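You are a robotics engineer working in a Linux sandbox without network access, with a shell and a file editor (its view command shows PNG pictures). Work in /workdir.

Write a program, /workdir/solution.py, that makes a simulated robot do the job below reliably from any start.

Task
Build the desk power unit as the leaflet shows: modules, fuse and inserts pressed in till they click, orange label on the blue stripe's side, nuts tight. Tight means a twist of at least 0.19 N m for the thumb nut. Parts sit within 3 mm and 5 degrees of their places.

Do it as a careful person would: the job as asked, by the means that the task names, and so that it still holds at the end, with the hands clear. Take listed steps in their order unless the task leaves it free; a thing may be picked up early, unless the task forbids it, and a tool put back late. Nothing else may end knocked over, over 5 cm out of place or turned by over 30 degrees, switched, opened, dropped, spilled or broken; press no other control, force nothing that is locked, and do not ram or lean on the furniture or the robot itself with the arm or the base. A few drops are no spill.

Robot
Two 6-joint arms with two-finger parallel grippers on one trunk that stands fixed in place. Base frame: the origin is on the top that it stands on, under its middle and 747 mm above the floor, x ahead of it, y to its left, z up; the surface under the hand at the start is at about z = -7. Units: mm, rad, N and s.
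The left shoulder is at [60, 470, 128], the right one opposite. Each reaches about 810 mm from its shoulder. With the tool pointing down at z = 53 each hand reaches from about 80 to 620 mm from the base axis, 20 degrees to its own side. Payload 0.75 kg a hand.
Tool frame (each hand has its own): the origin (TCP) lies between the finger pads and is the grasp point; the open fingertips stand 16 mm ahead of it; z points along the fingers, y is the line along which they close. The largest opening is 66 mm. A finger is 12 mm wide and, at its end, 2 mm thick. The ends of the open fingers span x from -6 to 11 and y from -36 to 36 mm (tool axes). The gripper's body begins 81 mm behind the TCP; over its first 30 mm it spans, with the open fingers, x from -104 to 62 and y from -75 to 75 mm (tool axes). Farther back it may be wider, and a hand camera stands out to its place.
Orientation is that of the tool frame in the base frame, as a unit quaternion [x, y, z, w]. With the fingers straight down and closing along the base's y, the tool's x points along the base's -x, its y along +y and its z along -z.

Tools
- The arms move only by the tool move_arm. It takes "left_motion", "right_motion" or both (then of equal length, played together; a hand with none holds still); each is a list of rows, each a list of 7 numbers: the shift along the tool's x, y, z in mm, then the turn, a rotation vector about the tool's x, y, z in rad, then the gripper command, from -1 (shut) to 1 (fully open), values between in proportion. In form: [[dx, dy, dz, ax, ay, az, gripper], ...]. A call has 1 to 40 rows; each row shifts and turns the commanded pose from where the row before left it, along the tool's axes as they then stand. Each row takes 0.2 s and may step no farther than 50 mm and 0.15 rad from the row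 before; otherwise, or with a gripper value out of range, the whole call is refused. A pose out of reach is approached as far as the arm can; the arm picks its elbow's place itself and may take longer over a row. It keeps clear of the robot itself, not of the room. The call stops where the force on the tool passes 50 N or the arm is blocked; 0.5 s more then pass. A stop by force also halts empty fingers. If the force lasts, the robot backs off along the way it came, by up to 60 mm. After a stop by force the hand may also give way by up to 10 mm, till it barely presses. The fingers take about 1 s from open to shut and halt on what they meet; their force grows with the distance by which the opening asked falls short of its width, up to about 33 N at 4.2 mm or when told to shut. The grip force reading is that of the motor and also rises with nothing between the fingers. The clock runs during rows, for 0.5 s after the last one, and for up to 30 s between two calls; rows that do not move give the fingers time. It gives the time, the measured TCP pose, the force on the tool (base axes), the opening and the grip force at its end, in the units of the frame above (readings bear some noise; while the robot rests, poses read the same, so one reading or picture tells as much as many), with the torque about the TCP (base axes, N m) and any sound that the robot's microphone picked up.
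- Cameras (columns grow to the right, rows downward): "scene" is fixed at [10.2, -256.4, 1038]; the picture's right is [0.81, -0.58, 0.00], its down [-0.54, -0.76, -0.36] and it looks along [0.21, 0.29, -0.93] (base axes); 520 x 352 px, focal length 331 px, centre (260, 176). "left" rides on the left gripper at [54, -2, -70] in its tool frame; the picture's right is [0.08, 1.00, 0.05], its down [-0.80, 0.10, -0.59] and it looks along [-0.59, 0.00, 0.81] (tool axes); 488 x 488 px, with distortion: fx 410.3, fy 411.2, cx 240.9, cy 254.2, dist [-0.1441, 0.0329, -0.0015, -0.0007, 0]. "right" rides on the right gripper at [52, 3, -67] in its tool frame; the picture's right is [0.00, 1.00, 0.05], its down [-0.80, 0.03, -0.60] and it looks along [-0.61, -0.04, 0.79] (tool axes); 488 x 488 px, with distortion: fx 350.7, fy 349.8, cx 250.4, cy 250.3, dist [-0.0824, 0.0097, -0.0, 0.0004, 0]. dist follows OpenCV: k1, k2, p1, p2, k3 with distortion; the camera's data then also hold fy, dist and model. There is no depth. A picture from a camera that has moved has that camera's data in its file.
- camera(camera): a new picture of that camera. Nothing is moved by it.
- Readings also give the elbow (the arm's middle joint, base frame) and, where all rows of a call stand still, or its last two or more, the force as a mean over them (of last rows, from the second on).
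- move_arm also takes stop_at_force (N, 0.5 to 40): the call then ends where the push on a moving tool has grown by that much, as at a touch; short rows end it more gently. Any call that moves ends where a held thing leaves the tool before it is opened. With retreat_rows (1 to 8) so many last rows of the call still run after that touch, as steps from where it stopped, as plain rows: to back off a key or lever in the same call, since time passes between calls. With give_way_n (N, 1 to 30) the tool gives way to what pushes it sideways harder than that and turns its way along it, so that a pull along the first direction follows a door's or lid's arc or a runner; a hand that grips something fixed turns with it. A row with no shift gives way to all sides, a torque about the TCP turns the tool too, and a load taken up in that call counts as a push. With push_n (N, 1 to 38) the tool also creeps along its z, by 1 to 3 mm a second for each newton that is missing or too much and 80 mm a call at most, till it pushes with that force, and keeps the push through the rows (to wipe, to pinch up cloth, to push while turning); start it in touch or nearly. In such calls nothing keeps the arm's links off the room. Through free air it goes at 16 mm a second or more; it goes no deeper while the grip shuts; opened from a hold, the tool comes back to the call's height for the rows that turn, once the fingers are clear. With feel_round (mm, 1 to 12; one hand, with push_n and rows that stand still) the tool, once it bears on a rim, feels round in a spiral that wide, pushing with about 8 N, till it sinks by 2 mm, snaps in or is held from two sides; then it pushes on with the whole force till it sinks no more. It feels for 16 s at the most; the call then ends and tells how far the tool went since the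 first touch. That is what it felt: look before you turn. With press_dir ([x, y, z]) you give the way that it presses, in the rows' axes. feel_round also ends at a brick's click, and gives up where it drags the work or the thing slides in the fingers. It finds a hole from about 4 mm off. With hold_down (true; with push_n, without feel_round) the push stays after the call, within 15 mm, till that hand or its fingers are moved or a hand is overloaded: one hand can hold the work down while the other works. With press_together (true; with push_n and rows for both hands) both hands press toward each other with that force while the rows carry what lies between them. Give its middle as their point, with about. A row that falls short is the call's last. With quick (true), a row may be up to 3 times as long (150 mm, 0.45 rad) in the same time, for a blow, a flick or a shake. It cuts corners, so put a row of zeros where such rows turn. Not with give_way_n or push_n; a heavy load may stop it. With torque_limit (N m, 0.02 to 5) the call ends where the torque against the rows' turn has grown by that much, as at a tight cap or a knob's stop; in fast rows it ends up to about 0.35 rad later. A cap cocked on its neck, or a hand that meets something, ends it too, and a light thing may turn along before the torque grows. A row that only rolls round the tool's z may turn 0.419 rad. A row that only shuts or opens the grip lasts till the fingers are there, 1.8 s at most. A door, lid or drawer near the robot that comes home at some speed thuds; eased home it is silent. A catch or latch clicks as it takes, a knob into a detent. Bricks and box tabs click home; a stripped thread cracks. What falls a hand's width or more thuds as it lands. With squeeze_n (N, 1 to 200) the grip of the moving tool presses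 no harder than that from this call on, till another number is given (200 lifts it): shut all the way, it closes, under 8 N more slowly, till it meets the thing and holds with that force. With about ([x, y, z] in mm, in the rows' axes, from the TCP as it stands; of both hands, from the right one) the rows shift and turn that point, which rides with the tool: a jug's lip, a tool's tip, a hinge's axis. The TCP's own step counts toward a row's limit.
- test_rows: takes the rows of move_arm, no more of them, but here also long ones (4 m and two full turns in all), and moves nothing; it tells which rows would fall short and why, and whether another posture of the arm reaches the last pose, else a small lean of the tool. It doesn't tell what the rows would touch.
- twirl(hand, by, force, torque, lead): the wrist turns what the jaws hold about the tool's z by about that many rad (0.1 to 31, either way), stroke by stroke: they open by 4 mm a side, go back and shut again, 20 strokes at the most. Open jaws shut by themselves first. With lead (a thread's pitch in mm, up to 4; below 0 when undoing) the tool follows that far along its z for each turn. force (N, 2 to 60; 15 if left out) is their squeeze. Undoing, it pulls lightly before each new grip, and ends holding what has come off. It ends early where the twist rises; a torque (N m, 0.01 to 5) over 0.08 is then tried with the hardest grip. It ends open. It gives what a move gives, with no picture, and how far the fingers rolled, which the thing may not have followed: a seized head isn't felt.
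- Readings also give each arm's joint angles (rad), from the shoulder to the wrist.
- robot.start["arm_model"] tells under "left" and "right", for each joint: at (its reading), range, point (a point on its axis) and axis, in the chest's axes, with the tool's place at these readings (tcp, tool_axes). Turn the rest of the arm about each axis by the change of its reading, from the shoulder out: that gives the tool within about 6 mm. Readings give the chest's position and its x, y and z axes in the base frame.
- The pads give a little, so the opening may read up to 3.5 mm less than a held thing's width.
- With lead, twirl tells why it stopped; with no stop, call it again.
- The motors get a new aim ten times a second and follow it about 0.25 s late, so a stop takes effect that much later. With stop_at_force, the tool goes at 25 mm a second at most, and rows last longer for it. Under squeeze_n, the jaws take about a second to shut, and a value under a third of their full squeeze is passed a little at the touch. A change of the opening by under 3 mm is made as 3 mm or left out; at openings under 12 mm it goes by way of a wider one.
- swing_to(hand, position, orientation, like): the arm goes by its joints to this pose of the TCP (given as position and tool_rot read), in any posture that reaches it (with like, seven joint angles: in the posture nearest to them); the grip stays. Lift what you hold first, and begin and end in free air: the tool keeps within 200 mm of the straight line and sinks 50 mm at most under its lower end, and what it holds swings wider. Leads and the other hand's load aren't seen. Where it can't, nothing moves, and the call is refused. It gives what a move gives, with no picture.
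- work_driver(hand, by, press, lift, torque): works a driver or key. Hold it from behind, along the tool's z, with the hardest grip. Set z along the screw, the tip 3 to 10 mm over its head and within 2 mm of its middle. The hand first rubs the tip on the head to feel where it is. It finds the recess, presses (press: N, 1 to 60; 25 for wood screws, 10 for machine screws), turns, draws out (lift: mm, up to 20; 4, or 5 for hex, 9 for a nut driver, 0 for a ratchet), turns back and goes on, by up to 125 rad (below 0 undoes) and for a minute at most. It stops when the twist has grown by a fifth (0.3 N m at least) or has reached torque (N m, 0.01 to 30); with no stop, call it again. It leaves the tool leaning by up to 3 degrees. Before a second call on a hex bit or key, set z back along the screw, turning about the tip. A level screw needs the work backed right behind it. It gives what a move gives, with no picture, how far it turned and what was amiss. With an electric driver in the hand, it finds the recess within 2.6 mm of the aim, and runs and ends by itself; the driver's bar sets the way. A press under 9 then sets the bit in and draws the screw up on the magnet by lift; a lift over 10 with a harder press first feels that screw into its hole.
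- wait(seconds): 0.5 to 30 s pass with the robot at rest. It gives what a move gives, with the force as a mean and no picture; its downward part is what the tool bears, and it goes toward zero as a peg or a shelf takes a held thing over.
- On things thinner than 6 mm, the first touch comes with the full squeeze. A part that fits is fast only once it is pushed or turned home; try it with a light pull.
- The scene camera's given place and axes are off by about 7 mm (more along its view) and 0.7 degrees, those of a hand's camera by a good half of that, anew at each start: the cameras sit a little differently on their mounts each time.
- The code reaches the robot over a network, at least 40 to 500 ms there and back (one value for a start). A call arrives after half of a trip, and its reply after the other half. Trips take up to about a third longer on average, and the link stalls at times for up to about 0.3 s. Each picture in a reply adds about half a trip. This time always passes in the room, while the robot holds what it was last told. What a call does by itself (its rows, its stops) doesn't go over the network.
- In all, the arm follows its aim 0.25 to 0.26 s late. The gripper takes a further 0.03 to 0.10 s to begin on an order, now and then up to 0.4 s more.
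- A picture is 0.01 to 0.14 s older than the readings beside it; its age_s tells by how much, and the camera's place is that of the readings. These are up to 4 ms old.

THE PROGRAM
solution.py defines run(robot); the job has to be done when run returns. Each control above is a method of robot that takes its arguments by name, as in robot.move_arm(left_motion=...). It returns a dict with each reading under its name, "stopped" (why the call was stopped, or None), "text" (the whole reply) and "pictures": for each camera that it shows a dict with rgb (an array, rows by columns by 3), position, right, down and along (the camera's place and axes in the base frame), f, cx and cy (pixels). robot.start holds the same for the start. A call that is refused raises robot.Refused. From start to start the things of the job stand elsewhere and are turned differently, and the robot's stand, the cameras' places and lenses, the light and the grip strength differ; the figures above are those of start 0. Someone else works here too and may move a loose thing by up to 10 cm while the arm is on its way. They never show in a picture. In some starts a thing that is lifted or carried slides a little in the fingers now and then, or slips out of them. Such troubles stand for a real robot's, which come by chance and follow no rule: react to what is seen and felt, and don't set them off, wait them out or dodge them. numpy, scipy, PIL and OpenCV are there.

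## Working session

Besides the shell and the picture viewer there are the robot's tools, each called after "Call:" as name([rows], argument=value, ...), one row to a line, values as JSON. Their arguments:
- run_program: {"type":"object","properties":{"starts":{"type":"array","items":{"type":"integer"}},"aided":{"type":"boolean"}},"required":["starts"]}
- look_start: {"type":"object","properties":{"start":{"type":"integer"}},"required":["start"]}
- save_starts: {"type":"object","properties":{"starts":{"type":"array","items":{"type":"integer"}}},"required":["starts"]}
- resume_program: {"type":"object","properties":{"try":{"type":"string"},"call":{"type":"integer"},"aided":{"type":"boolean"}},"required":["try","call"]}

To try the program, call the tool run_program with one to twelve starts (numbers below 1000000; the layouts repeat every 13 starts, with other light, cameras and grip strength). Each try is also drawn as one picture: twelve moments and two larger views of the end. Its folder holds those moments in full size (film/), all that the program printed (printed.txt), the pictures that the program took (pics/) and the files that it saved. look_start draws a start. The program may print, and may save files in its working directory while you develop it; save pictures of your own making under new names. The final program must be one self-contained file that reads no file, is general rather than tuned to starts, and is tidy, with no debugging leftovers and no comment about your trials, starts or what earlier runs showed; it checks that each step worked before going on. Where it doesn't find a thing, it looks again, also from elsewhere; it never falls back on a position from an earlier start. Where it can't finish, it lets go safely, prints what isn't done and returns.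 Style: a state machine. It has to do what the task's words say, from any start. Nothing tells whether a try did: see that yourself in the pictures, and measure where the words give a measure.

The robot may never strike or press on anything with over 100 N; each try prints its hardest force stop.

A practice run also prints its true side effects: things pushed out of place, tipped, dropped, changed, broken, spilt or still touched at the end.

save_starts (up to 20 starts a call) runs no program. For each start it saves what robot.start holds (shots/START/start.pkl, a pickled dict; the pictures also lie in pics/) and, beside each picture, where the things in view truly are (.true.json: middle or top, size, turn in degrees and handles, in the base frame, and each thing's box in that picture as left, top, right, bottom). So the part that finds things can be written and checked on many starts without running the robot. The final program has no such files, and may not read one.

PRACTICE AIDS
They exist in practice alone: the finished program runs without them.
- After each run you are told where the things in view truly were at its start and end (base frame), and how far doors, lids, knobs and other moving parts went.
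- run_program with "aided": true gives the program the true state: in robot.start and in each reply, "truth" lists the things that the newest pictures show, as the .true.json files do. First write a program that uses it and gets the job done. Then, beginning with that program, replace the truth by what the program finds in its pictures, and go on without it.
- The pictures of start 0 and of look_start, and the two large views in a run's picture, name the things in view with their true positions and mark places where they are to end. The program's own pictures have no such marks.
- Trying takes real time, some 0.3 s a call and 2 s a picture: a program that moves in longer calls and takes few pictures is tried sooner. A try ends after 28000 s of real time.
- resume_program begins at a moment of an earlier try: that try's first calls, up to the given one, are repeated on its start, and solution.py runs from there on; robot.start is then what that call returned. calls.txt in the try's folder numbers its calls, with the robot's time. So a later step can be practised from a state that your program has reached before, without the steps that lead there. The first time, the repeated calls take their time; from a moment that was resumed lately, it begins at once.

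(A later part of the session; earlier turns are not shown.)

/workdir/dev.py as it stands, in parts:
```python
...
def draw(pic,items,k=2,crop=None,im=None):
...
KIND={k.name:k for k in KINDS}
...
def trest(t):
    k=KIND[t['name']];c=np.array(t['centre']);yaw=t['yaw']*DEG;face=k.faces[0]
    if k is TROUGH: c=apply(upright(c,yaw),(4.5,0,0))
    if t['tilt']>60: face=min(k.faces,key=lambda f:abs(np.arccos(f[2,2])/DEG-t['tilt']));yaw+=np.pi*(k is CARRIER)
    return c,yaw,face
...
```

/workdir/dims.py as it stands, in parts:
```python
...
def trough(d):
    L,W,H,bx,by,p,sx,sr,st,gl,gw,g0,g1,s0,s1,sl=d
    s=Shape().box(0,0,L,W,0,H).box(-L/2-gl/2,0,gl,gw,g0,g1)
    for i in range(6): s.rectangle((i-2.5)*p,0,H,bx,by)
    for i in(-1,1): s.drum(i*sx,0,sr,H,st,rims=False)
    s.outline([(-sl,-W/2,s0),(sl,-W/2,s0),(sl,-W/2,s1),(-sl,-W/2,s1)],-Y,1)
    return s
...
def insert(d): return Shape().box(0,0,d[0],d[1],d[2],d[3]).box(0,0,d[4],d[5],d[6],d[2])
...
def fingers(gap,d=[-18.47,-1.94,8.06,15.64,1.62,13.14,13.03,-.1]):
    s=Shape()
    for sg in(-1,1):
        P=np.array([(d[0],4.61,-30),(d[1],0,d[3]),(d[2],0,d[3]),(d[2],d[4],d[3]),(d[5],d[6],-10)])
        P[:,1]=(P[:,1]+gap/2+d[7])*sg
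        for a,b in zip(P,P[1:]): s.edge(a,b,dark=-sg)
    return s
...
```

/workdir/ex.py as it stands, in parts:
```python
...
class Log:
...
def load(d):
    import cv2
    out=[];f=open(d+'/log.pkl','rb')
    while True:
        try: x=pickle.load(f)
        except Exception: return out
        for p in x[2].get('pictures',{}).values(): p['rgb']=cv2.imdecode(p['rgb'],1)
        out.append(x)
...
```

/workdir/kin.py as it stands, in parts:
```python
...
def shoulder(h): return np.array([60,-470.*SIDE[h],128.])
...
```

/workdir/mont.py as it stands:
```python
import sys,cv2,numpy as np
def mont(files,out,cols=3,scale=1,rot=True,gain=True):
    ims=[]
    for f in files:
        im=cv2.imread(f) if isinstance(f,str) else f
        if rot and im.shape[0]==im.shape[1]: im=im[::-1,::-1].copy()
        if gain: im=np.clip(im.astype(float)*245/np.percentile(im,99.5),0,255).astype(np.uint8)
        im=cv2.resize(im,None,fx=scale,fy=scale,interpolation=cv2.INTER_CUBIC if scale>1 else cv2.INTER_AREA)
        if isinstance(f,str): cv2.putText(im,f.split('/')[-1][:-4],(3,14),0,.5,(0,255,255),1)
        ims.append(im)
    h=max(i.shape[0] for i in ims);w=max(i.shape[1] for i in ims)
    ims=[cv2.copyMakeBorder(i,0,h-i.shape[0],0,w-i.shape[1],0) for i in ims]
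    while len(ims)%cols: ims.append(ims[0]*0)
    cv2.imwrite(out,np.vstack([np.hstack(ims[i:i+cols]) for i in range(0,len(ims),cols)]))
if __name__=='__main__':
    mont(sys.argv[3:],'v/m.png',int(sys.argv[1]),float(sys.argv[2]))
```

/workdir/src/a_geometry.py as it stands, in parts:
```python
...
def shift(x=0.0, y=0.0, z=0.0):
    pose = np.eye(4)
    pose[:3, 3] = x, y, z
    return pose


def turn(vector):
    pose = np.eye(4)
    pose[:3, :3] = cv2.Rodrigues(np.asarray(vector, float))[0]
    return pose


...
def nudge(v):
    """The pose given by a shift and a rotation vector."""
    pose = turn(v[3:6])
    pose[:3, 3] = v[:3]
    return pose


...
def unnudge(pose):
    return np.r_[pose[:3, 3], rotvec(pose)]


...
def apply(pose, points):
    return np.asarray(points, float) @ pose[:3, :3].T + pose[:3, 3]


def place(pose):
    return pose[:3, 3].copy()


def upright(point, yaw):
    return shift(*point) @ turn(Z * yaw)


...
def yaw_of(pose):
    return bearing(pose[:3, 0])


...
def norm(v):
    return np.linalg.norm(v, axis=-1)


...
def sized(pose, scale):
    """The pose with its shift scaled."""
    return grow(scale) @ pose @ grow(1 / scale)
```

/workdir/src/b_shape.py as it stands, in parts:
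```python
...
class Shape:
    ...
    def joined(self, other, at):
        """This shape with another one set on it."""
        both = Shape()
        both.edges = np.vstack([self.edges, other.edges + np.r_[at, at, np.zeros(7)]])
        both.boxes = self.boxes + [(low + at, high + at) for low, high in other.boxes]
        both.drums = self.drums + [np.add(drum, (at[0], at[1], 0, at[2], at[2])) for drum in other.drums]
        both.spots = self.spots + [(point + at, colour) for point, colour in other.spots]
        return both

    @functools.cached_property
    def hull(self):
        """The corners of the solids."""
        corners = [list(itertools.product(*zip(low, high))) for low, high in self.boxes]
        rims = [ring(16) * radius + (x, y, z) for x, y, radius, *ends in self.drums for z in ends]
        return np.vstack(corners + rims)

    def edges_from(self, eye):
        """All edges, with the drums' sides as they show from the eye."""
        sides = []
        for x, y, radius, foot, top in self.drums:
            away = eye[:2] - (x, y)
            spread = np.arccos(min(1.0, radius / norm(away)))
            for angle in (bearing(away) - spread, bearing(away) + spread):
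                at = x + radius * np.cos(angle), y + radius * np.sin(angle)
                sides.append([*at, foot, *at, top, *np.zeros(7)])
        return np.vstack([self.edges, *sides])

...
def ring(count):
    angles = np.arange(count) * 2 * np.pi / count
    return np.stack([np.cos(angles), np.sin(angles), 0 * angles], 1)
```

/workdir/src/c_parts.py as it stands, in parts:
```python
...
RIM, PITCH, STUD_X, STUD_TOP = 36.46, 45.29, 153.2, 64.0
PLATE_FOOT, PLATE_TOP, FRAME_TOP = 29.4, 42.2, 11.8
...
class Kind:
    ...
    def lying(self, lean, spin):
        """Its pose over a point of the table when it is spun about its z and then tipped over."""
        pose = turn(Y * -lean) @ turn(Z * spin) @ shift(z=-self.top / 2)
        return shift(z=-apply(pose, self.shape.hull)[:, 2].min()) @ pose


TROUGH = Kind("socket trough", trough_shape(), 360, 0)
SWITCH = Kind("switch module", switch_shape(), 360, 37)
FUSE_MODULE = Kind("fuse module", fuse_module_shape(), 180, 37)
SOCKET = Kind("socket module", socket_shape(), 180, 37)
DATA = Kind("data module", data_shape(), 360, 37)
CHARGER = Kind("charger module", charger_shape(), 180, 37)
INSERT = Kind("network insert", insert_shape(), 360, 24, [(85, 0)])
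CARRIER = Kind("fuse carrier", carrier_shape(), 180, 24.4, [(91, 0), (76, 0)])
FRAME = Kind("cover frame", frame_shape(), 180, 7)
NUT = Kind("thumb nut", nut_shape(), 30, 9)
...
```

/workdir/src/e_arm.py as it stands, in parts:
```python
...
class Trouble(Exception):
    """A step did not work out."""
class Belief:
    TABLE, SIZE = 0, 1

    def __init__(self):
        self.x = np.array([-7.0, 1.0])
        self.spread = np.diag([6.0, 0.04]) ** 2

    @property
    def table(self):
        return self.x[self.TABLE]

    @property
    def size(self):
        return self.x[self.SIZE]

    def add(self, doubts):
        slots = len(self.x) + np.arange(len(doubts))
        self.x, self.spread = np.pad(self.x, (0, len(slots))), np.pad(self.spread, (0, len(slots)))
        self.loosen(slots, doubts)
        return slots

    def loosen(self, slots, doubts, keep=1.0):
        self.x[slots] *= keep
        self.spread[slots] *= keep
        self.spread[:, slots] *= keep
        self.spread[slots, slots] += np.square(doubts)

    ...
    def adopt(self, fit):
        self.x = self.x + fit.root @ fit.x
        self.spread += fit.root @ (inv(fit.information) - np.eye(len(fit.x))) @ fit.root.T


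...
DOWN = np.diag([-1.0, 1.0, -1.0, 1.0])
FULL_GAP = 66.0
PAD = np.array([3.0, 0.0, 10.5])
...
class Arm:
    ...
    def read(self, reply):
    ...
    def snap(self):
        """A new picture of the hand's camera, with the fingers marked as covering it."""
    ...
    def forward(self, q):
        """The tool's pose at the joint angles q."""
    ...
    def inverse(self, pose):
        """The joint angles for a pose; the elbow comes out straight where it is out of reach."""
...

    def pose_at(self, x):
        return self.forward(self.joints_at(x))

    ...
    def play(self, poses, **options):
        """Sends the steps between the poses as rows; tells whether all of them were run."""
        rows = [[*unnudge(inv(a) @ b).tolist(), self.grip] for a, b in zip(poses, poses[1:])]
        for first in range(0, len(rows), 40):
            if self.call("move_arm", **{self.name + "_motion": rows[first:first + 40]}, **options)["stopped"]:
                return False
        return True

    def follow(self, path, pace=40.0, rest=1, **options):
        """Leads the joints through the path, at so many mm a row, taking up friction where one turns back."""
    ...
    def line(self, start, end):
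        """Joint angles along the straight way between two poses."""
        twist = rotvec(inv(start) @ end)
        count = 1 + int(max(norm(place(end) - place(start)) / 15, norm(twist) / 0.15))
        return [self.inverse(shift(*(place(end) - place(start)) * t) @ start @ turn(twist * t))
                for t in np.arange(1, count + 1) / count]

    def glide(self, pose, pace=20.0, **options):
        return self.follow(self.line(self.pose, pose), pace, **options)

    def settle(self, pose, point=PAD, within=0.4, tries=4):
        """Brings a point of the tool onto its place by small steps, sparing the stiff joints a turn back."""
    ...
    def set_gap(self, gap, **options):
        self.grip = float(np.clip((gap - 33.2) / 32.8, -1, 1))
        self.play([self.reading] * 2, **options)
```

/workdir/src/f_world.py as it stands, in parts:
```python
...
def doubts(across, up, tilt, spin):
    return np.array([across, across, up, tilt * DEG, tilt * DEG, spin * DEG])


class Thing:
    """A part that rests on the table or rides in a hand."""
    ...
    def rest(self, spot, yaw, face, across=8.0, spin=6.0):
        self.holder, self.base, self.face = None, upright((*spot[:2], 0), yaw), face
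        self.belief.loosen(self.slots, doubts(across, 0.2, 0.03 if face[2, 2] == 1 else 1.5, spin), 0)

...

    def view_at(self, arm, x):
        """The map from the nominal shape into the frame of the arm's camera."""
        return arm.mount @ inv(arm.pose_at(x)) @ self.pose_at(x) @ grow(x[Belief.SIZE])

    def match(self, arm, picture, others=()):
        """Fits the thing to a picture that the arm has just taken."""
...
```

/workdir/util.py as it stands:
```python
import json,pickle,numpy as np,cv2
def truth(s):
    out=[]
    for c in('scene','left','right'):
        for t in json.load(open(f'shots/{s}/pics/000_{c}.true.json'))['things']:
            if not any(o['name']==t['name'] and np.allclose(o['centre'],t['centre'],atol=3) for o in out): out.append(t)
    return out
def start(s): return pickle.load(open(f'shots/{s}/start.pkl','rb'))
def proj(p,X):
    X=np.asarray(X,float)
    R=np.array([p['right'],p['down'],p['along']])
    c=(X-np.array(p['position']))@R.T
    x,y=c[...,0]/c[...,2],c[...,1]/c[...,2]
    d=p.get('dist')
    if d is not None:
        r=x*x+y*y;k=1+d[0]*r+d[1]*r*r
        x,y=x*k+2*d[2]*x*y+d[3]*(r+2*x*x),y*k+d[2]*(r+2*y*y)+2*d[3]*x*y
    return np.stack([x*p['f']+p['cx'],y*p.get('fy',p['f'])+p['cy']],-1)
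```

```bash
cd /workdir; sed -i 's/JOINT_ERROR = .*/JOINT_ERROR = np.array([1.0, 0.8, 1.0, 2.5, 2.5, 3.0]) * DEG/' src/e_arm.py
sed -i 's/carrier_shape(), 180, 24.4/carrier_shape(), 30, 24.4/' src/c_parts.py
python3 - <<'E'
p='src/f_world.py';s=open(p).read()
s=s.replace('''    def pose_at(self, x):''','''    def ride(self, arm, pose=None):
        """From now on it moves with the arm's tool."""
        head = shift(z=self.kind.head)
        self.base = inv(arm.pose) @ (self.pose if pose is None else pose) @ sized(head, self.belief.size)
        self.holder, self.face = arm, inv(head)
        self.belief.loosen(self.slots, doubts(2, 2, 3, 3), 0)

    def pose_at(self, x):''')
s=s.replace('''    def view_at(self''','''    @property
    def cloud(self):
        return apply(self.pose, self.shape.cloud * self.belief.size)

    def view_at(self''')
open(p,'w').write(s)
p='src/b_shape.py';s=open(p).read()
a=s.index('    @functools.cached_property\n    def hull');b=s.index('    def edges_from')
s=s[:a]+'''    @functools.cached_property
    def cloud(self):
        """Points spread through the solids."""
        grids = [list(itertools.product(*(np.linspace(a, b, 2 + int((b - a) / 14)) for a, b in zip(low, high))))
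                 for low, high in self.boxes]
        rims = [ring(8) * radius + (x, y, z) for x, y, radius, *ends in self.drums for z in ends]
        return np.vstack(grids + rims)

'''+s[b:]
open(p,'w').write(s)
E
sed -i 's/self.shape.hull/self.shape.cloud/' src/c_parts.py
cat > src/h_plan.py <<'E'
# --------------------------------------------------------------------------------------
# Choosing grasps, places to set a part down, and ways through the room.
# --------------------------------------------------------------------------------------

LANE_X = 270.0
NO_WAY = 1000.0


def hand_boxes(gap):
    """The fingers, the camera and the gripper's body in the tool's frame, on the side of its +y."""
    y = gap / 2
    return np.array([[(-4, y, 8), (10, y + 5, 16)], [(-10, y, -10), (13, y + 13, 8)],
                     [(-20, y, -35), (20, y + 25, -10)], [(-32, 0, -81), (30, y + 42, -35)],
                     [(30, 0, -100), (70, 24, -62)], [(-40, 0, -230), (62, 75, -81)],
                     [(-104, 0, -145), (-40, 62, -104)]])


def box_distance(points, boxes):
    """For each box, how far the nearest point is outside it."""
    beyond = abs(points[:, None] - boxes.mean(1)) - np.diff(boxes, axis=1)[:, 0] / 2
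    return (norm(np.maximum(beyond, 0)) + np.minimum(beyond.max(2), 0)).min(0, initial=200)


def squeeze_cost(distance, scale):
    return np.logaddexp(0, (scale - distance) / scale * 2).sum()


def hand_cost(pose, gap, cloud):
    """How tight it is for the hand at this pose among the points of the cloud."""
    local = apply(inv(pose), cloud)
    local = local[(abs(local[:, 0]) < 140) & (abs(local[:, 1]) < 110) & (local[:, 2] < 50)]
    local[:, 1] = abs(local[:, 1])
    return squeeze_cost(box_distance(local, hand_boxes(gap)), np.array([3, 3, 4, 6, 8, 10, 10]))


def lean_of(pose):
    return np.arccos(min(1.0, -pose[2, 2]))


def grasps_of(kind, size):
    """Poses of the tool in a part's frame, each with the part's width between the fingers."""
    pad = shift(*-PAD * (0, 1, 1)) if kind is NUT else shift(*-PAD)
    spins = np.arange(0, 2 * np.pi - 0.01, np.pi if kind is FRAME else min(kind.period, np.pi / 2))
    holds = [shift(x * size, 0, kind.head * size) @ turn(Z * spin)
             for spin in spins for x in ((-45, 0, 45) if kind is FRAME else (0,))]
    if kind in (INSERT, CARRIER):
        holds += [shift(z=kind.top / 2 * size) @ turn(X * side * np.pi / 2) for side in (-1, 1)]
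    return [(hold @ turn(Y * pitch * DEG) @ DOWN @ pad, np.ptp(kind.shape.cloud @ hold[:3, 1]) * size)
            for hold in holds for pitch in range(-180, 180, 15)]


def opening_for(width):
    return min(FULL_GAP, width + 16)


class Planner:
    """Finds the cheapest chain of grasps that takes a part to one of its seats."""

    def __init__(self, arms, thing, seats, cloud, seat_cloud):
        self.thing, self.cloud, self.belief = thing, cloud, thing.belief
        self.holds = [(arm, *grasp) for arm in arms for grasp in grasps_of(thing.kind, thing.belief.size)]
        self.seats = seats
        self.seat_costs = np.array([[self.seat_cost(seat, seat_cloud, *hold) for hold in self.holds] for seat in seats])
        self.stops, self.stop_costs = [], np.zeros((0, len(self.holds)))

    @staticmethod
    def reach_cost(arm, tool):
        if abs(tool[2, 1]) > 0.18 or lean_of(tool) > 50 * DEG:
            return NO_WAY
        slack = min(arm.slack(tool), arm.slack(shift(z=70) @ tool) + 0.1)
        return NO_WAY if slack < 0.1 else 1 + (lean_of(tool) / (25 * DEG)) ** 2 + squeeze_cost(slack - 0.1, 0.08)

    def table_cost(self, pose, arm, grasp, width):
        tool = pose @ grasp
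        cost = self.reach_cost(arm, tool)
        if cost < NO_WAY:
            cost += hand_cost(tool, opening_for(width), self.cloud) + 2 * abs(grasp[2, 1])
        return cost

    def seat_cost(self, seat, cloud, arm, grasp, width):
        if abs(grasp[1, 1]) < 0.9 and self.thing.kind.period > np.pi / 2:
            return NO_WAY
        tool = seat @ grasp
        cost = self.reach_cost(arm, tool)
        return cost if cost >= NO_WAY else cost + hand_cost(tool, width + 8, cloud) + 8 * max(0, -tool[2, 0]) ** 2

    def add_stops(self):
        """Also considers setting the part down on the way, to turn it or to hand it to the other arm."""
        grid = np.array(list(itertools.product(np.arange(130, 480, 15.0), np.arange(-300, 301, 15.0))))
        room = np.array([norm(self.cloud[:, :2] - spot).min() for spot in grid])
        room -= norm(self.thing.shape.cloud[:, :2]).max() * self.belief.size
        far = np.max([norm(grid - arm.shoulder[:2]) for arm in {hold[0] for hold in self.holds}], 0)
        spots = []
        for worth, count in ((np.minimum(room, 40) - np.maximum(far - 540, 0) / 3, 5), (np.minimum(room, 150) - far / 9, 3)):
            for _ in range(count):
                best = np.where(room > 8, worth, -NO_WAY).argmax()
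                spots.append(grid[best])
                worth[norm(grid - grid[best]) < 50] = -NO_WAY
        self.stops = [(upright((*spot, self.belief.table), yaw * DEG), face)
                      for spot in spots for yaw in range(0, 360, 30) for face in self.faces()]
        self.stop_costs = np.array([[self.table_cost(stand @ sized(face, self.belief.size), *hold) for hold in self.holds]
                                    for stand, face in self.stops])

    def faces(self):
        kind = self.thing.kind
        return [kind.faces[kind in (INSERT, CARRIER)]]

    def costs_to_go(self):
        """The least cost from each hold on, and from each stop on."""
        held = self.seat_costs.min(0)
        for _ in range(3):
            lying = (self.stop_costs + held).min(1)
            held = np.minimum(held, (self.stop_costs + lying[:, None]).min(0, initial=NO_WAY))
        return held, lying

    def next_leg(self):
        """The arm, its grasp, the part's width, and the seat or else the stop to which it takes the part."""
        first = np.array([self.table_cost(self.thing.pose, *hold) for hold in self.holds])
        if (first + self.costs_to_go()[0]).min() > first.min() + self.seat_costs.min() + 2:
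            self.add_stops()
        held, lying = self.costs_to_go()
        best = (first + held).argmin()
        self.cost = first[best] + held[best]
        if self.cost >= NO_WAY:
            raise Trouble(f"the {self.thing.kind.name} is out of reach")
        if self.seat_costs[:, best].min() <= held[best]:
            return *self.holds[best], self.seat_costs[:, best].argmin(), None
        return *self.holds[best], None, self.stops[(self.stop_costs[:, best] + lying).argmin()]


def route(arm, goal, cloud, load=None):
    """Joint angles that lead up, across and down to the goal; load is the held part."""
    start, routes = arm.pose, []
    if load:
        in_hand = inv(start) @ load.pose
        load_box = np.array([[load.shape.cloud.min(0), load.shape.cloud.max(0)]]) * arm.belief.size
    for rise, first, second in itertools.product((0, 30, 60, 100, 150), (0, 0.5, 1), (0, 0.5, 1)):
        height = min(start[2, 3], goal[2, 3]) + rise
        over = [shift(z=max(0, height - pose[2, 3])) @ pose for pose in (start, goal)]
        lane = [shift((LANE_X - pose[0, 3]) * share) @ pose for pose, share in zip(over, (first, second))]
        corners = [start, over[0], *lane, over[1], goal]
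        routes.append((norm(np.diff([place(pose) for pose in corners], axis=0)).sum() / 300, corners))
    best = np.inf, None
    for cost, (_, up, a, b, down, _) in sorted(routes, key=lambda one: one[0]):
        if cost >= best[0]:
            break
        path = arm.line(start, up) + arm.line(up, a) + arm.sweep(a, b) + arm.line(b, down) + arm.line(down, goal)
        tight = 0
        for pose in map(arm.forward, path):
            near = cloud[norm(cloud - place(pose)) < 260]
            cramp = hand_cost(pose, arm.gap, near + Z * 10) + 20 * max(0, -arm.slack(pose))
            if load:
                cramp += squeeze_cost(box_distance(apply(inv(pose @ in_hand), near), load_box), 8)
            tight = max(tight, cramp) + cramp / 20
        if cost + tight < best[0]:
            best = cost + tight, path
    return best[1]
E
python3 - <<'E'
p='src/e_arm.py';s=open(p).read()
s=s.replace('''    def glide(self''','''    def sweep(self, start, end):
        """Like line, but the tool turns the way round that the wrist allows."""
        first, last = self.inverse(start), self.inverse(end)
        count = 1 + int(max(norm(place(end) - place(start)) / 25, abs(last - first).max() / 0.25))
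        path = []
        for t in np.arange(1, count + 1) / count:
            between = first + (last - first) * t
            pose = self.forward(between)
            pose[:3, 3] = place(start) + (place(end) - place(start)) * t
            path.append(np.r_[self.inverse(pose)[:5], between[5]])
        return path

    def glide(self''')
open(p,'w').write(s)
E
cat > exp.py <<'E'
# dev: early manipulation experiments with truth as the detector
from dev import *
from ex import Log
def six(P): return unnudge(P)*[1,1,1,57.3,57.3,57.3]
SEAT={SWITCH:0,FUSE_MODULE:1,SOCKET:2,DATA:4,CHARGER:5}
class Exp:
    def __init__(s,robot,start):
        s.robot=robot=Log(robot);s.B=B=Belief();s.arms=[Arm(robot,B,h) for h in('left','right')]
        s.f=open('out.txt','w',buffering=1);s.things=[];s.fixed=[ring(12)*25+Z*z for z in range(0,400,15)]+[ring(16)*50+Z*z for z in(0,20,40,60)]
        for t in util.truth(start):
            if t['name'] in KIND: o=Thing(B,KIND[t['name']]);o.rest(*trest(t),3,2);s.things.append(o)
            elif t['name']=='leaflet':
                c=t['centre'];s.fixed.append(np.array([(c[0]+(u-.5)*t['size'][1],c[1]+v*t['size'][0],u*255-7) for u in np.linspace(0,1,16) for v in np.linspace(-.5,.5,20)]))
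            else: s.fixed.append(apply(upright(t['centre'],t['yaw']*DEG),np.array(list(itertools.product(*[np.linspace(-.5,.5,5)]*3)))*t['size']))
        s.trough=s.get(TROUGH);s.parked=set()
    def get(s,k,i=0): return [o for o in s.things if o.kind is k][i]
    def say(s,*a): print(*a,file=s.f)
    def cloud(s,*skip): return np.vstack(s.fixed+[o.cloud for o in s.things if o not in skip and not o.holder])
    def go(s,a,P,alone=True):
        for b in s.arms:
            if alone and b is not a and b not in s.parked: s.go(b,shift(300,-b.side*400,240)@DOWN,False);s.parked.add(b)
        s.parked.discard(a);load=next((o for o in s.things if o.holder is a),None)
        if not a.follow(route(a,P,s.cloud(),load)): s.say('STOP',a.reply['stopped'])
    def look(s,a,*things,tag=''):
        p=a.snap();out=[];items=[]
        for o in things:
            s.B.loosen(o.slots,doubts(.7,.7,1,1) if o.holder else doubts(1,0,0,.5))
            f=o.match(a,p,s.things)
            if f: out.append('%.2f/%.1f/%d'%(f.quality,norm(f.x),f.count));items.append((o.shape,f.view))
            if f and f.quality>.4: s.B.adopt(f)
        s.n=getattr(s,'n',0)+1;cv2.imwrite('fit%03d.jpg'%s.n,draw(p,items))
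        return '#%d '%s.n+' '.join(out)
    def seat(s,local): return s.trough.pose@sized(local,s.B.size)
    def pick(s,o,a,G,w):
        a.set_gap(66);s.go(a,shift(z=50)@o.pose@G@shift(20,0,-40));s.say('view',s.look(a,o))
        a.set_gap(opening_for(w));a.glide(o.pose@G@shift(z=-22));q=s.look(a,o);s.say('near',q,six(inv(o.pose@G)@a.pose))
        a.glide(o.pose@G,5);a.settle(o.pose@G,within=.8,tries=2);s.say('at',six(inv(o.pose@G)@a.pose))
        a.set_gap(0);o.ride(a);s.say('gap',a.gap,w,a.reply[a.name+'_gripper_force'])
        a.glide(shift(z=25)@a.pose,10);q=s.look(a,o);s.say('held',q,six(inv(o.pose@G)@a.pose))
    def bring(s,o,local):
        while True:
            locs=[local@turn(Z*t) for t in np.arange(0,6.28,o.kind.period)];t0=time.time()
            pl=Planner(s.arms,o,[s.seat(l) for l in locs],s.cloud(o),s.cloud(o,s.trough));a,G,w,i,stop=pl.next_leg()
            s.say('PLAN',o.kind.name,a.name,'lean %.0f cost %.1f'%(lean_of(o.pose@G)/DEG,pl.cost),i,stop and place(stop[0]),'%.1fs'%(time.time()-t0))
            s.pick(o,a,G,w)
            if stop is None: return a,locs[i]
            P=stop[0]@sized(stop[1],s.B.size)@inv(o.pose)@a.pose
            s.go(a,shift(z=25)@P);a.glide(shift(z=-1)@P,5);a.set_gap(opening_for(w));o.rest(place(stop[0]),yaw_of(stop[0]),stop[1],4,4)
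            a.glide(a.pose@shift(z=-50))
    def off(s,o,local): return six(inv(s.seat(local))@o.pose)
    def hover(s,o,a,local,depth,bias=np.eye(4)):
        def aim(h): return s.seat(local@shift(z=depth))@shift(z=h)@bias@inv(o.pose)@a.pose
        s.go(a,aim(35));q=s.look(a,o,s.trough);s.say('high',q,s.off(o,local))
        a.glide(aim(10),8);q=s.look(a,o,s.trough);s.say('mid',q,s.off(o,local))
        a.glide(aim(3),2)
        for i in range(2):
            a.settle(aim(3),place(inv(a.pose)@o.pose));e=s.off(o,local);q=s.look(a,o,s.trough);s.say('low',q,e,s.off(o,local))
    def tell(s,a,o,local,tag):
        t=[l for l in a.reply['text'].splitlines() if not l.startswith(('left','right','chest','time'))]
        e=s.off(o,local);s.B.loosen(o.slots,doubts(2,2,3,3));s.B.loosen(s.trough.slots,doubts(3,0,0,1));q=s.look(a,o,s.trough);s.say(tag,q,e[:3],s.off(o,local),a.force,t)
    def done(s,o,a,local):
        a.set_gap(a.gap+14);a.glide(a.pose@shift(z=-50),10)
        s.things.remove(o);s.trough.shape=s.trough.shape.joined(o.shape,place(local))
E
cat > solution.py <<'E'
import sys; sys.path.insert(0,'/workdir')
from exp import *
import os
def run(robot):
    s=Exp(robot,int(os.getcwd().split('start')[-1]))
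    for i,k in enumerate((SWITCH,FUSE_MODULE,SOCKET,SOCKET,DATA,CHARGER)):
        o=s.get(k);home=shift((i-2.5)*PITCH,0,RIM-PLATE_FOOT)
        a,local=s.bring(o,home)
        s.hover(o,a,local,PLATE_FOOT)
        down=(inv(a.pose)[:3,:3]@-Z).tolist()
        a.glide(shift(z=-10)@a.pose,2);s.tell(a,o,local,'down')
        if s.off(o,local)[2]>26:
            a.play([a.reading]*4,push_n=10,feel_round=4,press_dir=down);s.tell(a,o,local,'feel')
        a.play([a.reading]*12,push_n=30,press_dir=down);s.tell(a,o,local,'push')
        s.done(o,a,home)
E
```

```text
(no output)
```

Call:
run_program(starts=[0], aided=true)

```text
start 0: the program crashed; ended at 0 s after 0 calls; force stops 0; side effects: none; picture: runs/012_start0/film.png
truly, at the start (base frame, mm): socket trough middle [366.0, -21.0, 25.0], turned -91.0 degrees; cover frame middle [276.0, -41.0, -1.0], turned -90.0 degrees; switch module middle [433.0, 171.0, 16.0], turned -51.0 degrees; fuse module middle [340.0, 400.0, 15.0], turned 49.0 degrees; socket module middle [239.0, 330.0, 15.0], turned 171.0 degrees; socket module middle [141.0, -7.0, 15.0], turned 27.0 degrees; data module middle [155.0, 222.0, 15.0], turned -85.0 degrees; charger module middle [95.0, -87.0, 15.0], turned -168.0 degrees; fuse carrier middle [443.0, -106.0, 2.0], turned -71.0 degrees; network insert middle [250.0, -279.0, 2.0], turned 4.0 degrees; network insert middle [454.0, -342.0, 2.0], turned -122.0 degrees; thumb nut middle [532.0, 267.0, 0.0], turned -74.0 degrees; thumb nut middle [73.0, -252.0, 0.0], turned -60.0 degrees; parts holder middle [412.0, -261.0, 1.0], turned -124.0 degrees; leaflet middle [616.0, 27.0, 121.0], turned -90.0 degrees
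truly, at the end (base frame, mm): socket trough middle [366.0, -21.0, 25.0], turned -91.0 degrees; cover frame middle [276.0, -41.0, -1.0], turned -90.0 degrees; switch module middle [433.0, 171.0, 16.0], turned -51.0 degrees; fuse module middle [340.0, 400.0, 15.0], turned 49.0 degrees; socket module middle [239.0, 330.0, 15.0], turned 171.0 degrees; socket module middle [141.0, -7.0, 15.0], turned 27.0 degrees; data module middle [155.0, 222.0, 15.0], turned -85.0 degrees; charger module middle [95.0, -87.0, 15.0], turned -168.0 degrees; fuse carrier middle [443.0, -106.0, 2.0], turned -71.0 degrees; network insert middle [250.0, -279.0, 2.0], turned 4.0 degrees; network insert middle [454.0, -342.0, 2.0], turned -122.0 degrees; thumb nut middle [532.0, 267.0, 0.0], turned -74.0 degrees; thumb nut middle [73.0, -252.0, 0.0], turned -60.0 degrees; parts holder middle [412.0, -261.0, 1.0], turned -124.0 degrees; leaflet middle [616.0, 27.0, 121.0], turned -90.0 degrees
Traceback (most recent call last):
  File "solution.py", line 5, in run
    s=Exp(robot,int(os.getcwd().split('start')[-1]))
  File "/workdir/exp.py", line 10, in __init__
    for t in util.truth(start):
             ~~~~~~~~~~^^^^^^^
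  File "/workdir/util.py", line 5, in truth
    for t in json.load(open(f'shots/{s}/pics/000_{c}.true.json'))['things']:
                       ~~~~^^^^^^^^^^^^^^^^^^^^^^^^^^^^^^^^^^^^^
FileNotFoundError: [Errno 2] No such file or directory: 'shots/0/pics/000_scene.true.json'
```

```bash
cd /workdir; sed -i "s#f'shots/#f'/workdir/shots/#" util.py
cat > fake.py <<'E'
# dev: kinematic stand-in for smoke tests:  python fake.py START
from dev import *
import sys,os,runpy
class Fake:
    Refused=type('Refused',(Exception,),{})
    def __init__(s,n): s.start=util.start(n);s.r=dict(s.start);s.r['pictures']={};s.r['stopped']=None;s.T={h:tool(s.start,h) for h in('left','right')}
    def camera(s,camera): return {'pictures':{camera:s.start['pictures'][camera]}}
    def move_arm(s,**k):
        for h in s.T:
            for row in k.get(h+'_motion',[]):
                assert norm(np.array(row[:3]))<=50 and norm(np.array(row[3:6]))<=.15,row
                s.T[h]=s.T[h]@nudge(np.array(row[:6]));s.r[h+'_finger_gap']=max(20,33+33*row[6])
            s.r[h+'_position']=place(s.T[h]);s.r[h+'_tool_rot']=Rotation.from_matrix(s.T[h][:3,:3]).as_quat()
        return dict(s.r)
    def twirl(s,**k): return dict(s.r)
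    wait=twirl
d='/tmp/fake_start'+sys.argv[1];os.makedirs(d,exist_ok=True);os.chdir(d)
runpy.run_path('/workdir/solution.py')['run'](Fake(int(sys.argv[1])))
E
time python3 fake.py 0; grep PLAN /tmp/fake_start0/out.txt
```

```text
PLAN switch module left lean 0 cost 2.5 0 None 0.0s
PLAN fuse module left lean 0 cost 2.0 1 None 0.0s
PLAN socket module left lean 0 cost 2.0 0 None 0.0s
PLAN socket module right lean 0 cost 2.0 1 None 0.0s
PLAN data module left lean 0 cost 4.0 None [175.   -15.    -5.83] 1.3s
PLAN data module right lean 0 cost 2.0 0 None 0.0s
PLAN charger module right lean 0 cost 2.4 1 None 0.0s
real	0m29.661s
user	0m31.941s
sys	0m0.242s
```

Call:
run_program(starts=[0], aided=true)

```text
start 0: the program ran to its end; ended at 324 s after 196 calls; force stops 1, the hardest at 50 N; side effects: none; picture: runs/013_start0/film.png
truly, at the start (base frame, mm): socket trough middle [366.0, -21.0, 25.0], turned -91.0 degrees; cover frame middle [276.0, -41.0, -1.0], turned -90.0 degrees; switch module middle [433.0, 171.0, 16.0], turned -51.0 degrees; fuse module middle [340.0, 400.0, 15.0], turned 49.0 degrees; socket module middle [239.0, 330.0, 15.0], turned 171.0 degrees; socket module middle [141.0, -7.0, 15.0], turned 27.0 degrees; data module middle [155.0, 222.0, 15.0], turned -85.0 degrees; charger module middle [95.0, -87.0, 15.0], turned -168.0 degrees; fuse carrier middle [443.0, -106.0, 2.0], turned -71.0 degrees; network insert middle [250.0, -279.0, 2.0], turned 4.0 degrees; network insert middle [454.0, -342.0, 2.0], turned -122.0 degrees; thumb nut middle [532.0, 267.0, 0.0], turned -74.0 degrees; thumb nut middle [73.0, -252.0, 0.0], turned -60.0 degrees; parts holder middle [412.0, -261.0, 1.0], turned -124.0 degrees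; leaflet middle [616.0, 27.0, 121.0], turned -90.0 degrees
truly, at the end (base frame, mm): socket trough middle [367.0, -22.0, 25.0], turned -91.0 degrees; cover frame middle [276.0, -41.0, -1.0], turned -90.0 degrees; switch module middle [369.0, 87.0, 26.0], turned -91.0 degrees; fuse module middle [368.0, 42.0, 24.0], turned 89.0 degrees; socket module middle [368.0, -4.0, 24.0], turned -91.0 degrees; socket module middle [367.0, -48.0, 24.0], turned 89.0 degrees; data module middle [366.0, -94.0, 24.0], turned -91.0 degrees; charger module middle [365.0, -139.0, 26.0], turned 89.0 degrees; fuse carrier middle [443.0, -106.0, 2.0], turned -71.0 degrees; network insert middle [250.0, -279.0, 2.0], turned 4.0 degrees; network insert middle [454.0, -342.0, 2.0], turned -122.0 degrees; thumb nut middle [532.0, 267.0, 0.0], turned -74.0 degrees; thumb nut middle [73.0, -252.0, 0.0], turned -60.0 degrees; parts holder middle [412.0, -261.0, 1.0], turned -124.0 degrees; leaflet middle [616.0, 27.0, 121.0], turned -90.0 degrees; two-way radio middle [599.0, 486.0, 79.0], turned -41.0 degrees
```

```bash
cd /workdir; cat $(ls -d runs/* | tail -1)/out.txt | sed 's/  */ /g'
```

```text
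PLAN switch module left lean 0 cost 2.5 0 None 0.0s
view #1 0.81/1.7/128
near #2 0.81/1.9/213 [ 2.25 1.95 -20.64 0.86 -0.2 -0.42]
at [-0.46 0.11 0.07 -0.18 -0.34 0.17]
gap 43.1 44.1 32.6
held #3 0.74/0.2/229 [-0.38 0.05 0.06 0.05 -0.42 0.16]
high #4 0.70/1.2/231 0.87/1.9/249 [-0.45 1.83 65.04 0.07 -0.84 -0.43]
mid #5 0.72/0.3/231 0.91/0.8/240 [ 0.55 1.83 38.31 0.39 0.03 0.35]
low #6 0.73/0.1/231 0.92/0.2/228 [ 0.18 -0.02 30.91 0.02 -0.06 0.21] [ 0.05 0.04 30.72 0.08 -0.01 0.22]
low #7 0.72/0.1/231 0.92/0.2/237 [-0.75 -0.89 29.57 -0.07 0.13 -0.27] [-0.99 -1.1 29.42 -0.07 0.12 -0.21]
down #8 0.70/0.5/207 0.93/0.2/235 [-0.2 -0.56 23.28] [-0.17 -0.52 22.74 -0.1 0.61 -0.14] [ 0.1 -0.8 3.3] []
push #9 0.82/0.5/166 0.92/0.3/208 [ 0.26 -0.28 -0.95] [-0.43 0.12 -0.14 0.35 -0.23 0.06] [-4.26 4.99 19.33] ['heard: snap']
PLAN fuse module left lean 0 cost 2.0 1 None 0.0s
view #10 0.58/1.0/105
near #11 0.57/1.5/177 [ 0.16 -0.3 -22.24 -0.14 0.73 0.18]
at [-0.34 -0.35 -0.43 -0.12 0.25 0.03]
gap 43.7 43.86354986849799 33.0
held #12 0.52/0.6/188 [ 1.11 0.04 0.33 0.13 -1.23 0.14]
high #13 0.50/0.5/189 0.81/0.7/86 [ 1.23 -2.01 58.07 -0.06 -1.89 -0.17]
mid #14 0.58/0.6/189 0.71/0.5/158 [ 2.62 -1.75 33.55 0.06 -1.02 0.04]
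low #15 0.58/0.2/189 0.71/0.4/170 [-0.04 0.47 32.56 -0.3 0.11 0.02] [-0.19 0.63 32.83 -0.34 0.29 0.15]
low #16 0.60/0.3/188 0.70/0.3/166 [ 0.23 0.03 32.93 -0.5 0.29 -0.09] [ 0.34 0.04 32.93 -0.5 -0.04 -0.1 ]
down #17 0.52/0.4/183 0.66/0.2/171 [-1.34 -1.4 28.66] [-2.02 -1.64 28.75 -1. 1.8 -0.19] [-0.1 0.1 10.3] ['stops so far: 1, the hardest at 50 N']
feel #18 0.57/0.3/157 0.64/0.4/269 [-1.37 -0.44 1.23] [-0.86 -0.34 1.39 -1.05 1.58 0.15] [-1.24 1.15 8.5 ] ['the left tool went since the first touch: [-1.3, 1.1, -27.5]', 'stops so far: 1, the hardest at 50 N', 'stopped in row 3 (left hand): it sank and bears again, or is held from two sides; the commanded pose is now the measured one']
push #19 0.68/0.9/124 0.64/0.3/272 [-2.34 -0.48 0.39] [ 0. -0.19 0.52 -0.66 -0.3 0.06] [-6.56 9.19 25.09] ['heard: snap', 'stops so far: 1, the hardest at 50 N']
PLAN socket module left lean 0 cost 2.0 0 None 0.0s
view #20 0.86/1.2/145
near #21 0.79/0.4/247 [ 0.95 2.12 -20.93 0.21 0.21 -0.06]
at [ 0.49 -0.09 1.53 -0.51 0.18 -0.1 ]
gap 43.1 43.95429193290119 32.7
held #22 0.65/0.3/253 [ 0.8 -0.06 1.25 -0.48 -0.69 -0.24]
high #23 0.69/0.5/253 0.78/0.6/194 [ 0.4 -0.57 57.29 -0.13 1.32 -0.32]
mid #24 0.69/0.2/253 0.75/0.3/266 [-1.15 0.16 33.31 -0.57 0.7 0.43]
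low #25 0.69/0.0/253 0.75/0.2/271 [ 0.03 0.2 32.29 0.08 0.05 -0.48] [ 0.21 0.31 32.27 0.07 0. -0.47]
low #26 0.69/0.0/253 0.74/0.2/270 [-0.2 0.12 32.28 0.07 0.01 0.02] [-0.31 -0.02 32.1 0.04 0.02 0.03]
down #27 0.68/0.0/230 0.72/0.1/276 [-0.1 -0.39 24.21] [-0.08 -0.25 24.29 0.2 -0.01 0.07] [ 2.3 -4.7 1.9] ['stops so far: 1, the hardest at 50 N']
push #28 0.65/0.5/190 0.70/0.4/338 [ 1.34 0.39 -0.51] [-0.25 -0.08 -0.4 -0.16 0.28 0.32] [-2.13 3.32 15.49] ['heard: snap', 'stops so far: 1, the hardest at 50 N']
PLAN socket module right lean 0 cost 2.0 1 None 0.0s
view #29 0.86/0.9/136
near #30 0.78/0.7/202 [ -0.35 2.09 -25.32 0.04 0.41 0.2 ]
at [ 0.11 -0.38 1.32 -0.07 -0.11 -0. ]
gap 43.1 43.97692326666232 33.3
held #31 0.69/0.4/218 [ 0.04 0.01 1.84 0.12 0.17 -0.01]
high #32 0.68/0.6/219 0.80/0.9/232 [ 1. -1.1 63.6 0.61 0.1 0.43]
mid #33 0.66/0.1/219 0.79/0.6/298 [ 1.51 0.03 39.21 -0.14 -0.15 -0.2 ]
low #34 0.67/0.1/219 0.78/0.5/312 [-0.7 -0.3 30.94 0.24 -0.08 0.27] [-0.05 -0.19 30.39 0.28 -0.24 0.31]
low #35 0.67/0.1/219 0.80/0.1/319 [ 0.28 -0.33 33.26 0.51 0.02 -0.16] [ 0.18 -0.4 33.24 0.48 0.09 -0.15]
down #36 0.65/0.0/198 0.78/0.3/341 [-0.31 0.22 20.45] [-0.2 0.4 20.13 0.52 -0.07 0.16] [2.6 4.4 2.6] ['stops so far: 1, the hardest at 50 N']
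push #37 0.62/0.6/164 0.73/0.4/427 [ 0.87 0. -0.18] [ 1.47 1. -0.28 1.79 -1.7 0.27] [-3.58 -4.28 18.79] ['stops so far: 1, the hardest at 50 N']
PLAN data module left lean 0 cost 4.0 None [175. -15. -9.88] 1.3s
view #38 0.90/1.3/171
near #39 0.82/0.6/280 [ 0.21 -0.52 -24.2 -0.03 0.14 -0.25]
at [ 0.16 0.09 1.51 0.77 -0.15 0.09]
gap 43.7 43.95423649713382 32.9
held #40 0.72/0.3/300 [ 0.47 0.36 1.61 1.05 -0.41 -0. ]
PLAN data module right lean 0 cost 2.0 0 None 0.0s
view #41 0.87/0.8/156
near #42 0.83/0.4/236 [ 1.49 0.67 -23.53 -0.3 -0.06 -0.09]
at [ 0.3 0.12 -0.5 -0.39 -0.1 0.08]
gap 43.7 43.95107971523946 32.6
held #43 0.74/0.3/255 [ 1. -0.13 0.38 -0.21 -0.96 0.01]
high #44 0.76/0.2/253 0.82/0.7/292 [ 0.4 -0.9 64.19 -0.63 0. 0.13]
mid #45 0.75/0.1/254 0.82/0.6/370 [-0.83 1.97 40.74 0.1 0.4 -0.5 ]
low #46 0.77/0.1/254 0.80/0.5/398 [-0.2 0.13 31.88 0.2 -0.17 0.05] [-0.26 -0.03 31.77 0.23 -0.05 0.08]
low #47 0.77/0.0/254 0.80/0.2/398 [-0.26 -0.03 31.77 0.23 -0.05 0.08] [-0.27 -0.04 31.72 0.23 -0.04 0.07]
down #48 0.75/0.0/232 0.79/0.3/405 [ 0.42 -0.19 20.05] [ 0.16 -0.33 19.93 0.33 -0.22 0.04] [1.6 1.2 2.1] ['stops so far: 1, the hardest at 50 N']
push #49 0.75/0.4/200 0.71/1.2/459 [-0.66 0.3 -0.83] [-0.31 -0.25 -0.45 -0.08 0.32 -0.05] [-3.23 -4.75 20.16] ['heard: snap', 'stops so far: 1, the hardest at 50 N']
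PLAN charger module right lean 0 cost 2.4 1 None 0.0s
view #50 0.87/1.1/108
near #51 0.80/1.7/180 [ -0.96 -2.07 -23.48 0.23 0.72 0. ]
at [-0.2 0.32 1.87 0.25 -0.41 0.3 ]
gap 43.4 43.934821392475634 33.2
held #52 0.65/0.6/191 [0.57 0.21 1.87 0.85 0.55 0.1 ]
high #53 0.68/0.1/191 0.81/0.8/316 [ 2.46 3.31 60.49 1.09 -0.67 0.22]
mid #54 0.66/0.1/191 0.81/0.2/396 [ 1.85 0.22 40.93 0.29 -0.39 -0.09]
low #55 0.67/0.1/191 0.81/0.5/417 [ 0.02 -0.09 32.27 -0.05 0.1 -0.11] [-0.02 -0.63 32.36 -0.18 0.19 -0.13]
low #56 0.67/0.1/191 0.82/0.3/417 [-0.02 0.27 33.35 -0.34 0.68 0.03] [-0.15 0.45 33.01 -0.37 0.7 0.06]
down #57 0.81/0.8/174 0.81/0.6/408 [ 1.07 -0.62 27.93] [-0.31 -0.72 28.54 -0.4 2.88 0.12] [ 1.1 -1.1 9.8] ['stops so far: 1, the hardest at 50 N']
feel #58 0.76/1.1/136 0.77/0.6/426 [-1.51 -0.37 1.56] [-0.66 0.29 1.59 -0.09 0.15 0.06] [-1.73 -3.97 8.94] ['the right tool went since the first touch: [-0.3, -0.7, -27.3]', 'stops so far: 1, the hardest at 50 N', 'stopped in row 3 (right hand): it sank and bears again, or is held from two sides; the commanded pose is now the measured one']
push #59 0.75/0.3/137 0.77/0.6/427 [-0.52 0.44 0.59] [-0.1 0.84 1.26 0.56 -0.82 0.17] [-7.73 -8.86 26.29] ['stops so far: 1, the hardest at 50 N']
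```

View /workdir/runs/013_start0/film.png

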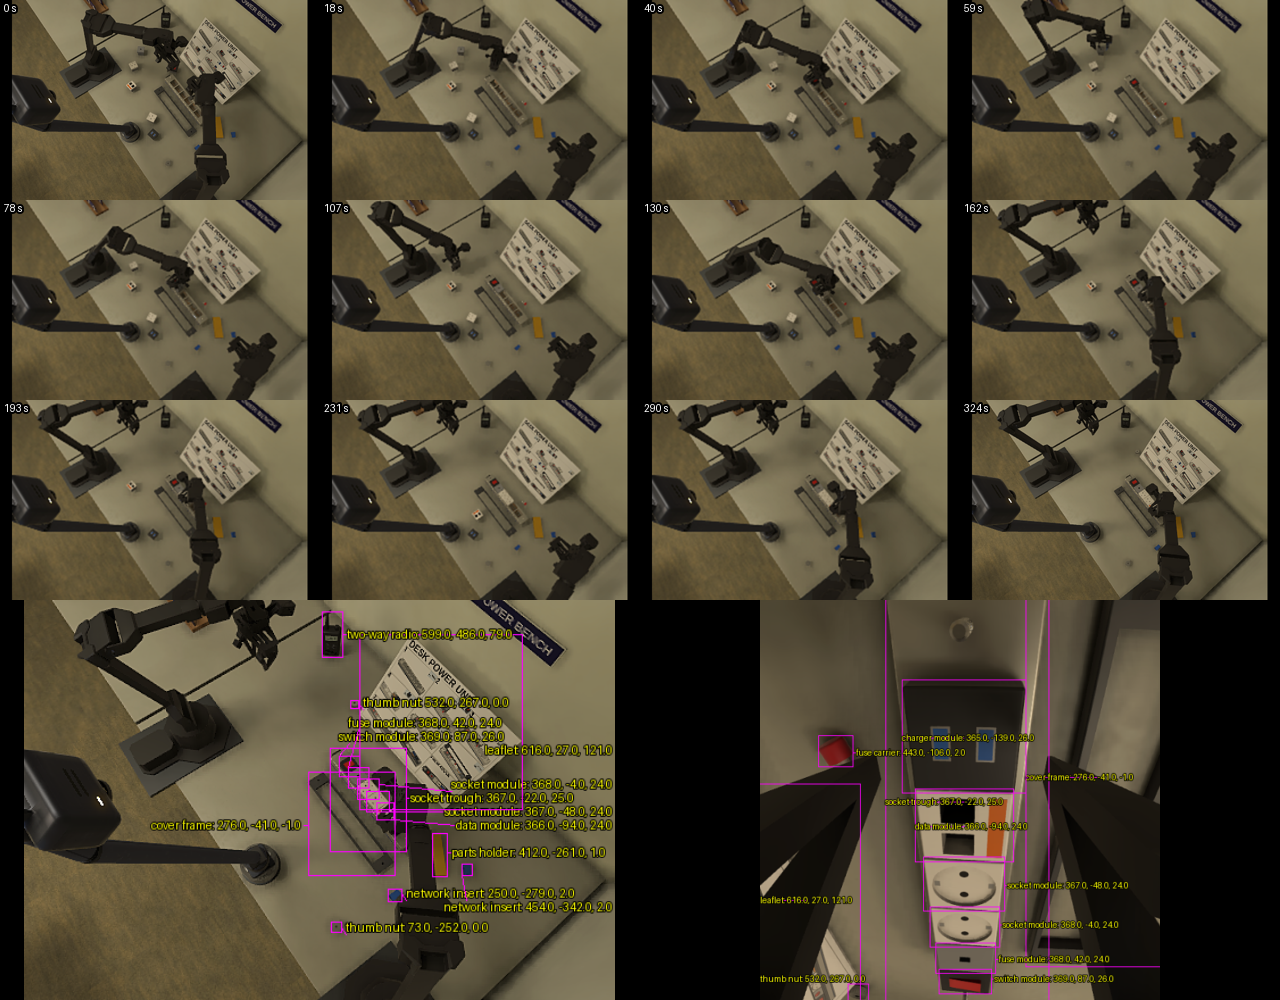

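```bash
cd /workdir
python3 mont.py 4 0.42 runs/013_start0/fit0{07,09,13,17,36,37,57,59}.jpg; python3 - <<'E'
from dev import *
L=load('runs/013_start0')
for i,(n,k,r) in enumerate(L):
    if r.get('stopped') or 'heard' in r.get('text','') or 'push_n' in k: print(i,{a:(len(b) if 'motion' in a else b) for a,b in k.items() if a!='press_dir'},r['time'],(r['stopped'] or '')[:150],r.get('heard'),[r[h+'_position'] for h in('left','right') if h+'_motion' in k],[r[h+'_contact_force'] for h in('left','right') if h+'_motion' in k])
E
```

```text
30 {'left_motion': 11, 'push_n': 30} 43.2  snap [[366.8, 75.8, 51.5]] [[-8.7, 10.6, 33.1]]
32 {'left_motion': 1} 44.6 stopped in row 1 (left hand): the force on the tool passed its limit at 50 N (the readings are from after the stop); the commanded pose is now the mea None [[369.9, 75.4, 50.9]] [[1.2, -0.9, -1.1]]
58 {'left_motion': 3, 'push_n': 10, 'feel_round': 4} 88.8 stopped in row 3 (left hand): it sank and bears again, or is held from two sides; the commanded pose is now the measured one None [[365.4, 38.1, 52.2]] [[4.9, -8.1, 5.9]]
60 {'left_motion': 11, 'push_n': 30} 92.2  snap [[365.1, 37.4, 51.1]] [[-10.3, 15.4, 33.6]]
87 {'left_motion': 11, 'push_n': 30} 133.1  snap [[364.9, -8.4, 50.6]] [[-8.8, 11.3, 29.4]]
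119 {'right_motion': 11, 'push_n': 30} 185.5  None [[364.9, -40.9, 49.1]] [[-6.9, -9.9, 30.8]]
121 {'right_motion': 1} 187.9  snap [[366.8, -41.7, 49.5]] [[0.9, 0.9, 0.9]]
161 {'right_motion': 11, 'push_n': 30} 261.4  snap [[363.9, -87.0, 50.1]] [[-6.8, -9.6, 32.7]]
191 {'right_motion': 3, 'push_n': 10, 'feel_round': 4} 316.0 stopped in row 3 (right hand): it sank and bears again, or is held from two sides; the commanded pose is now the measured one None [[363.3, -131.6, 50.4]] [[-3.2, -3.5, 1.0]]
193 {'right_motion': 11, 'push_n': 30} 319.4  None [[363.1, -131.8, 49.4]] [[-9.7, -11.3, 30.1]]
```

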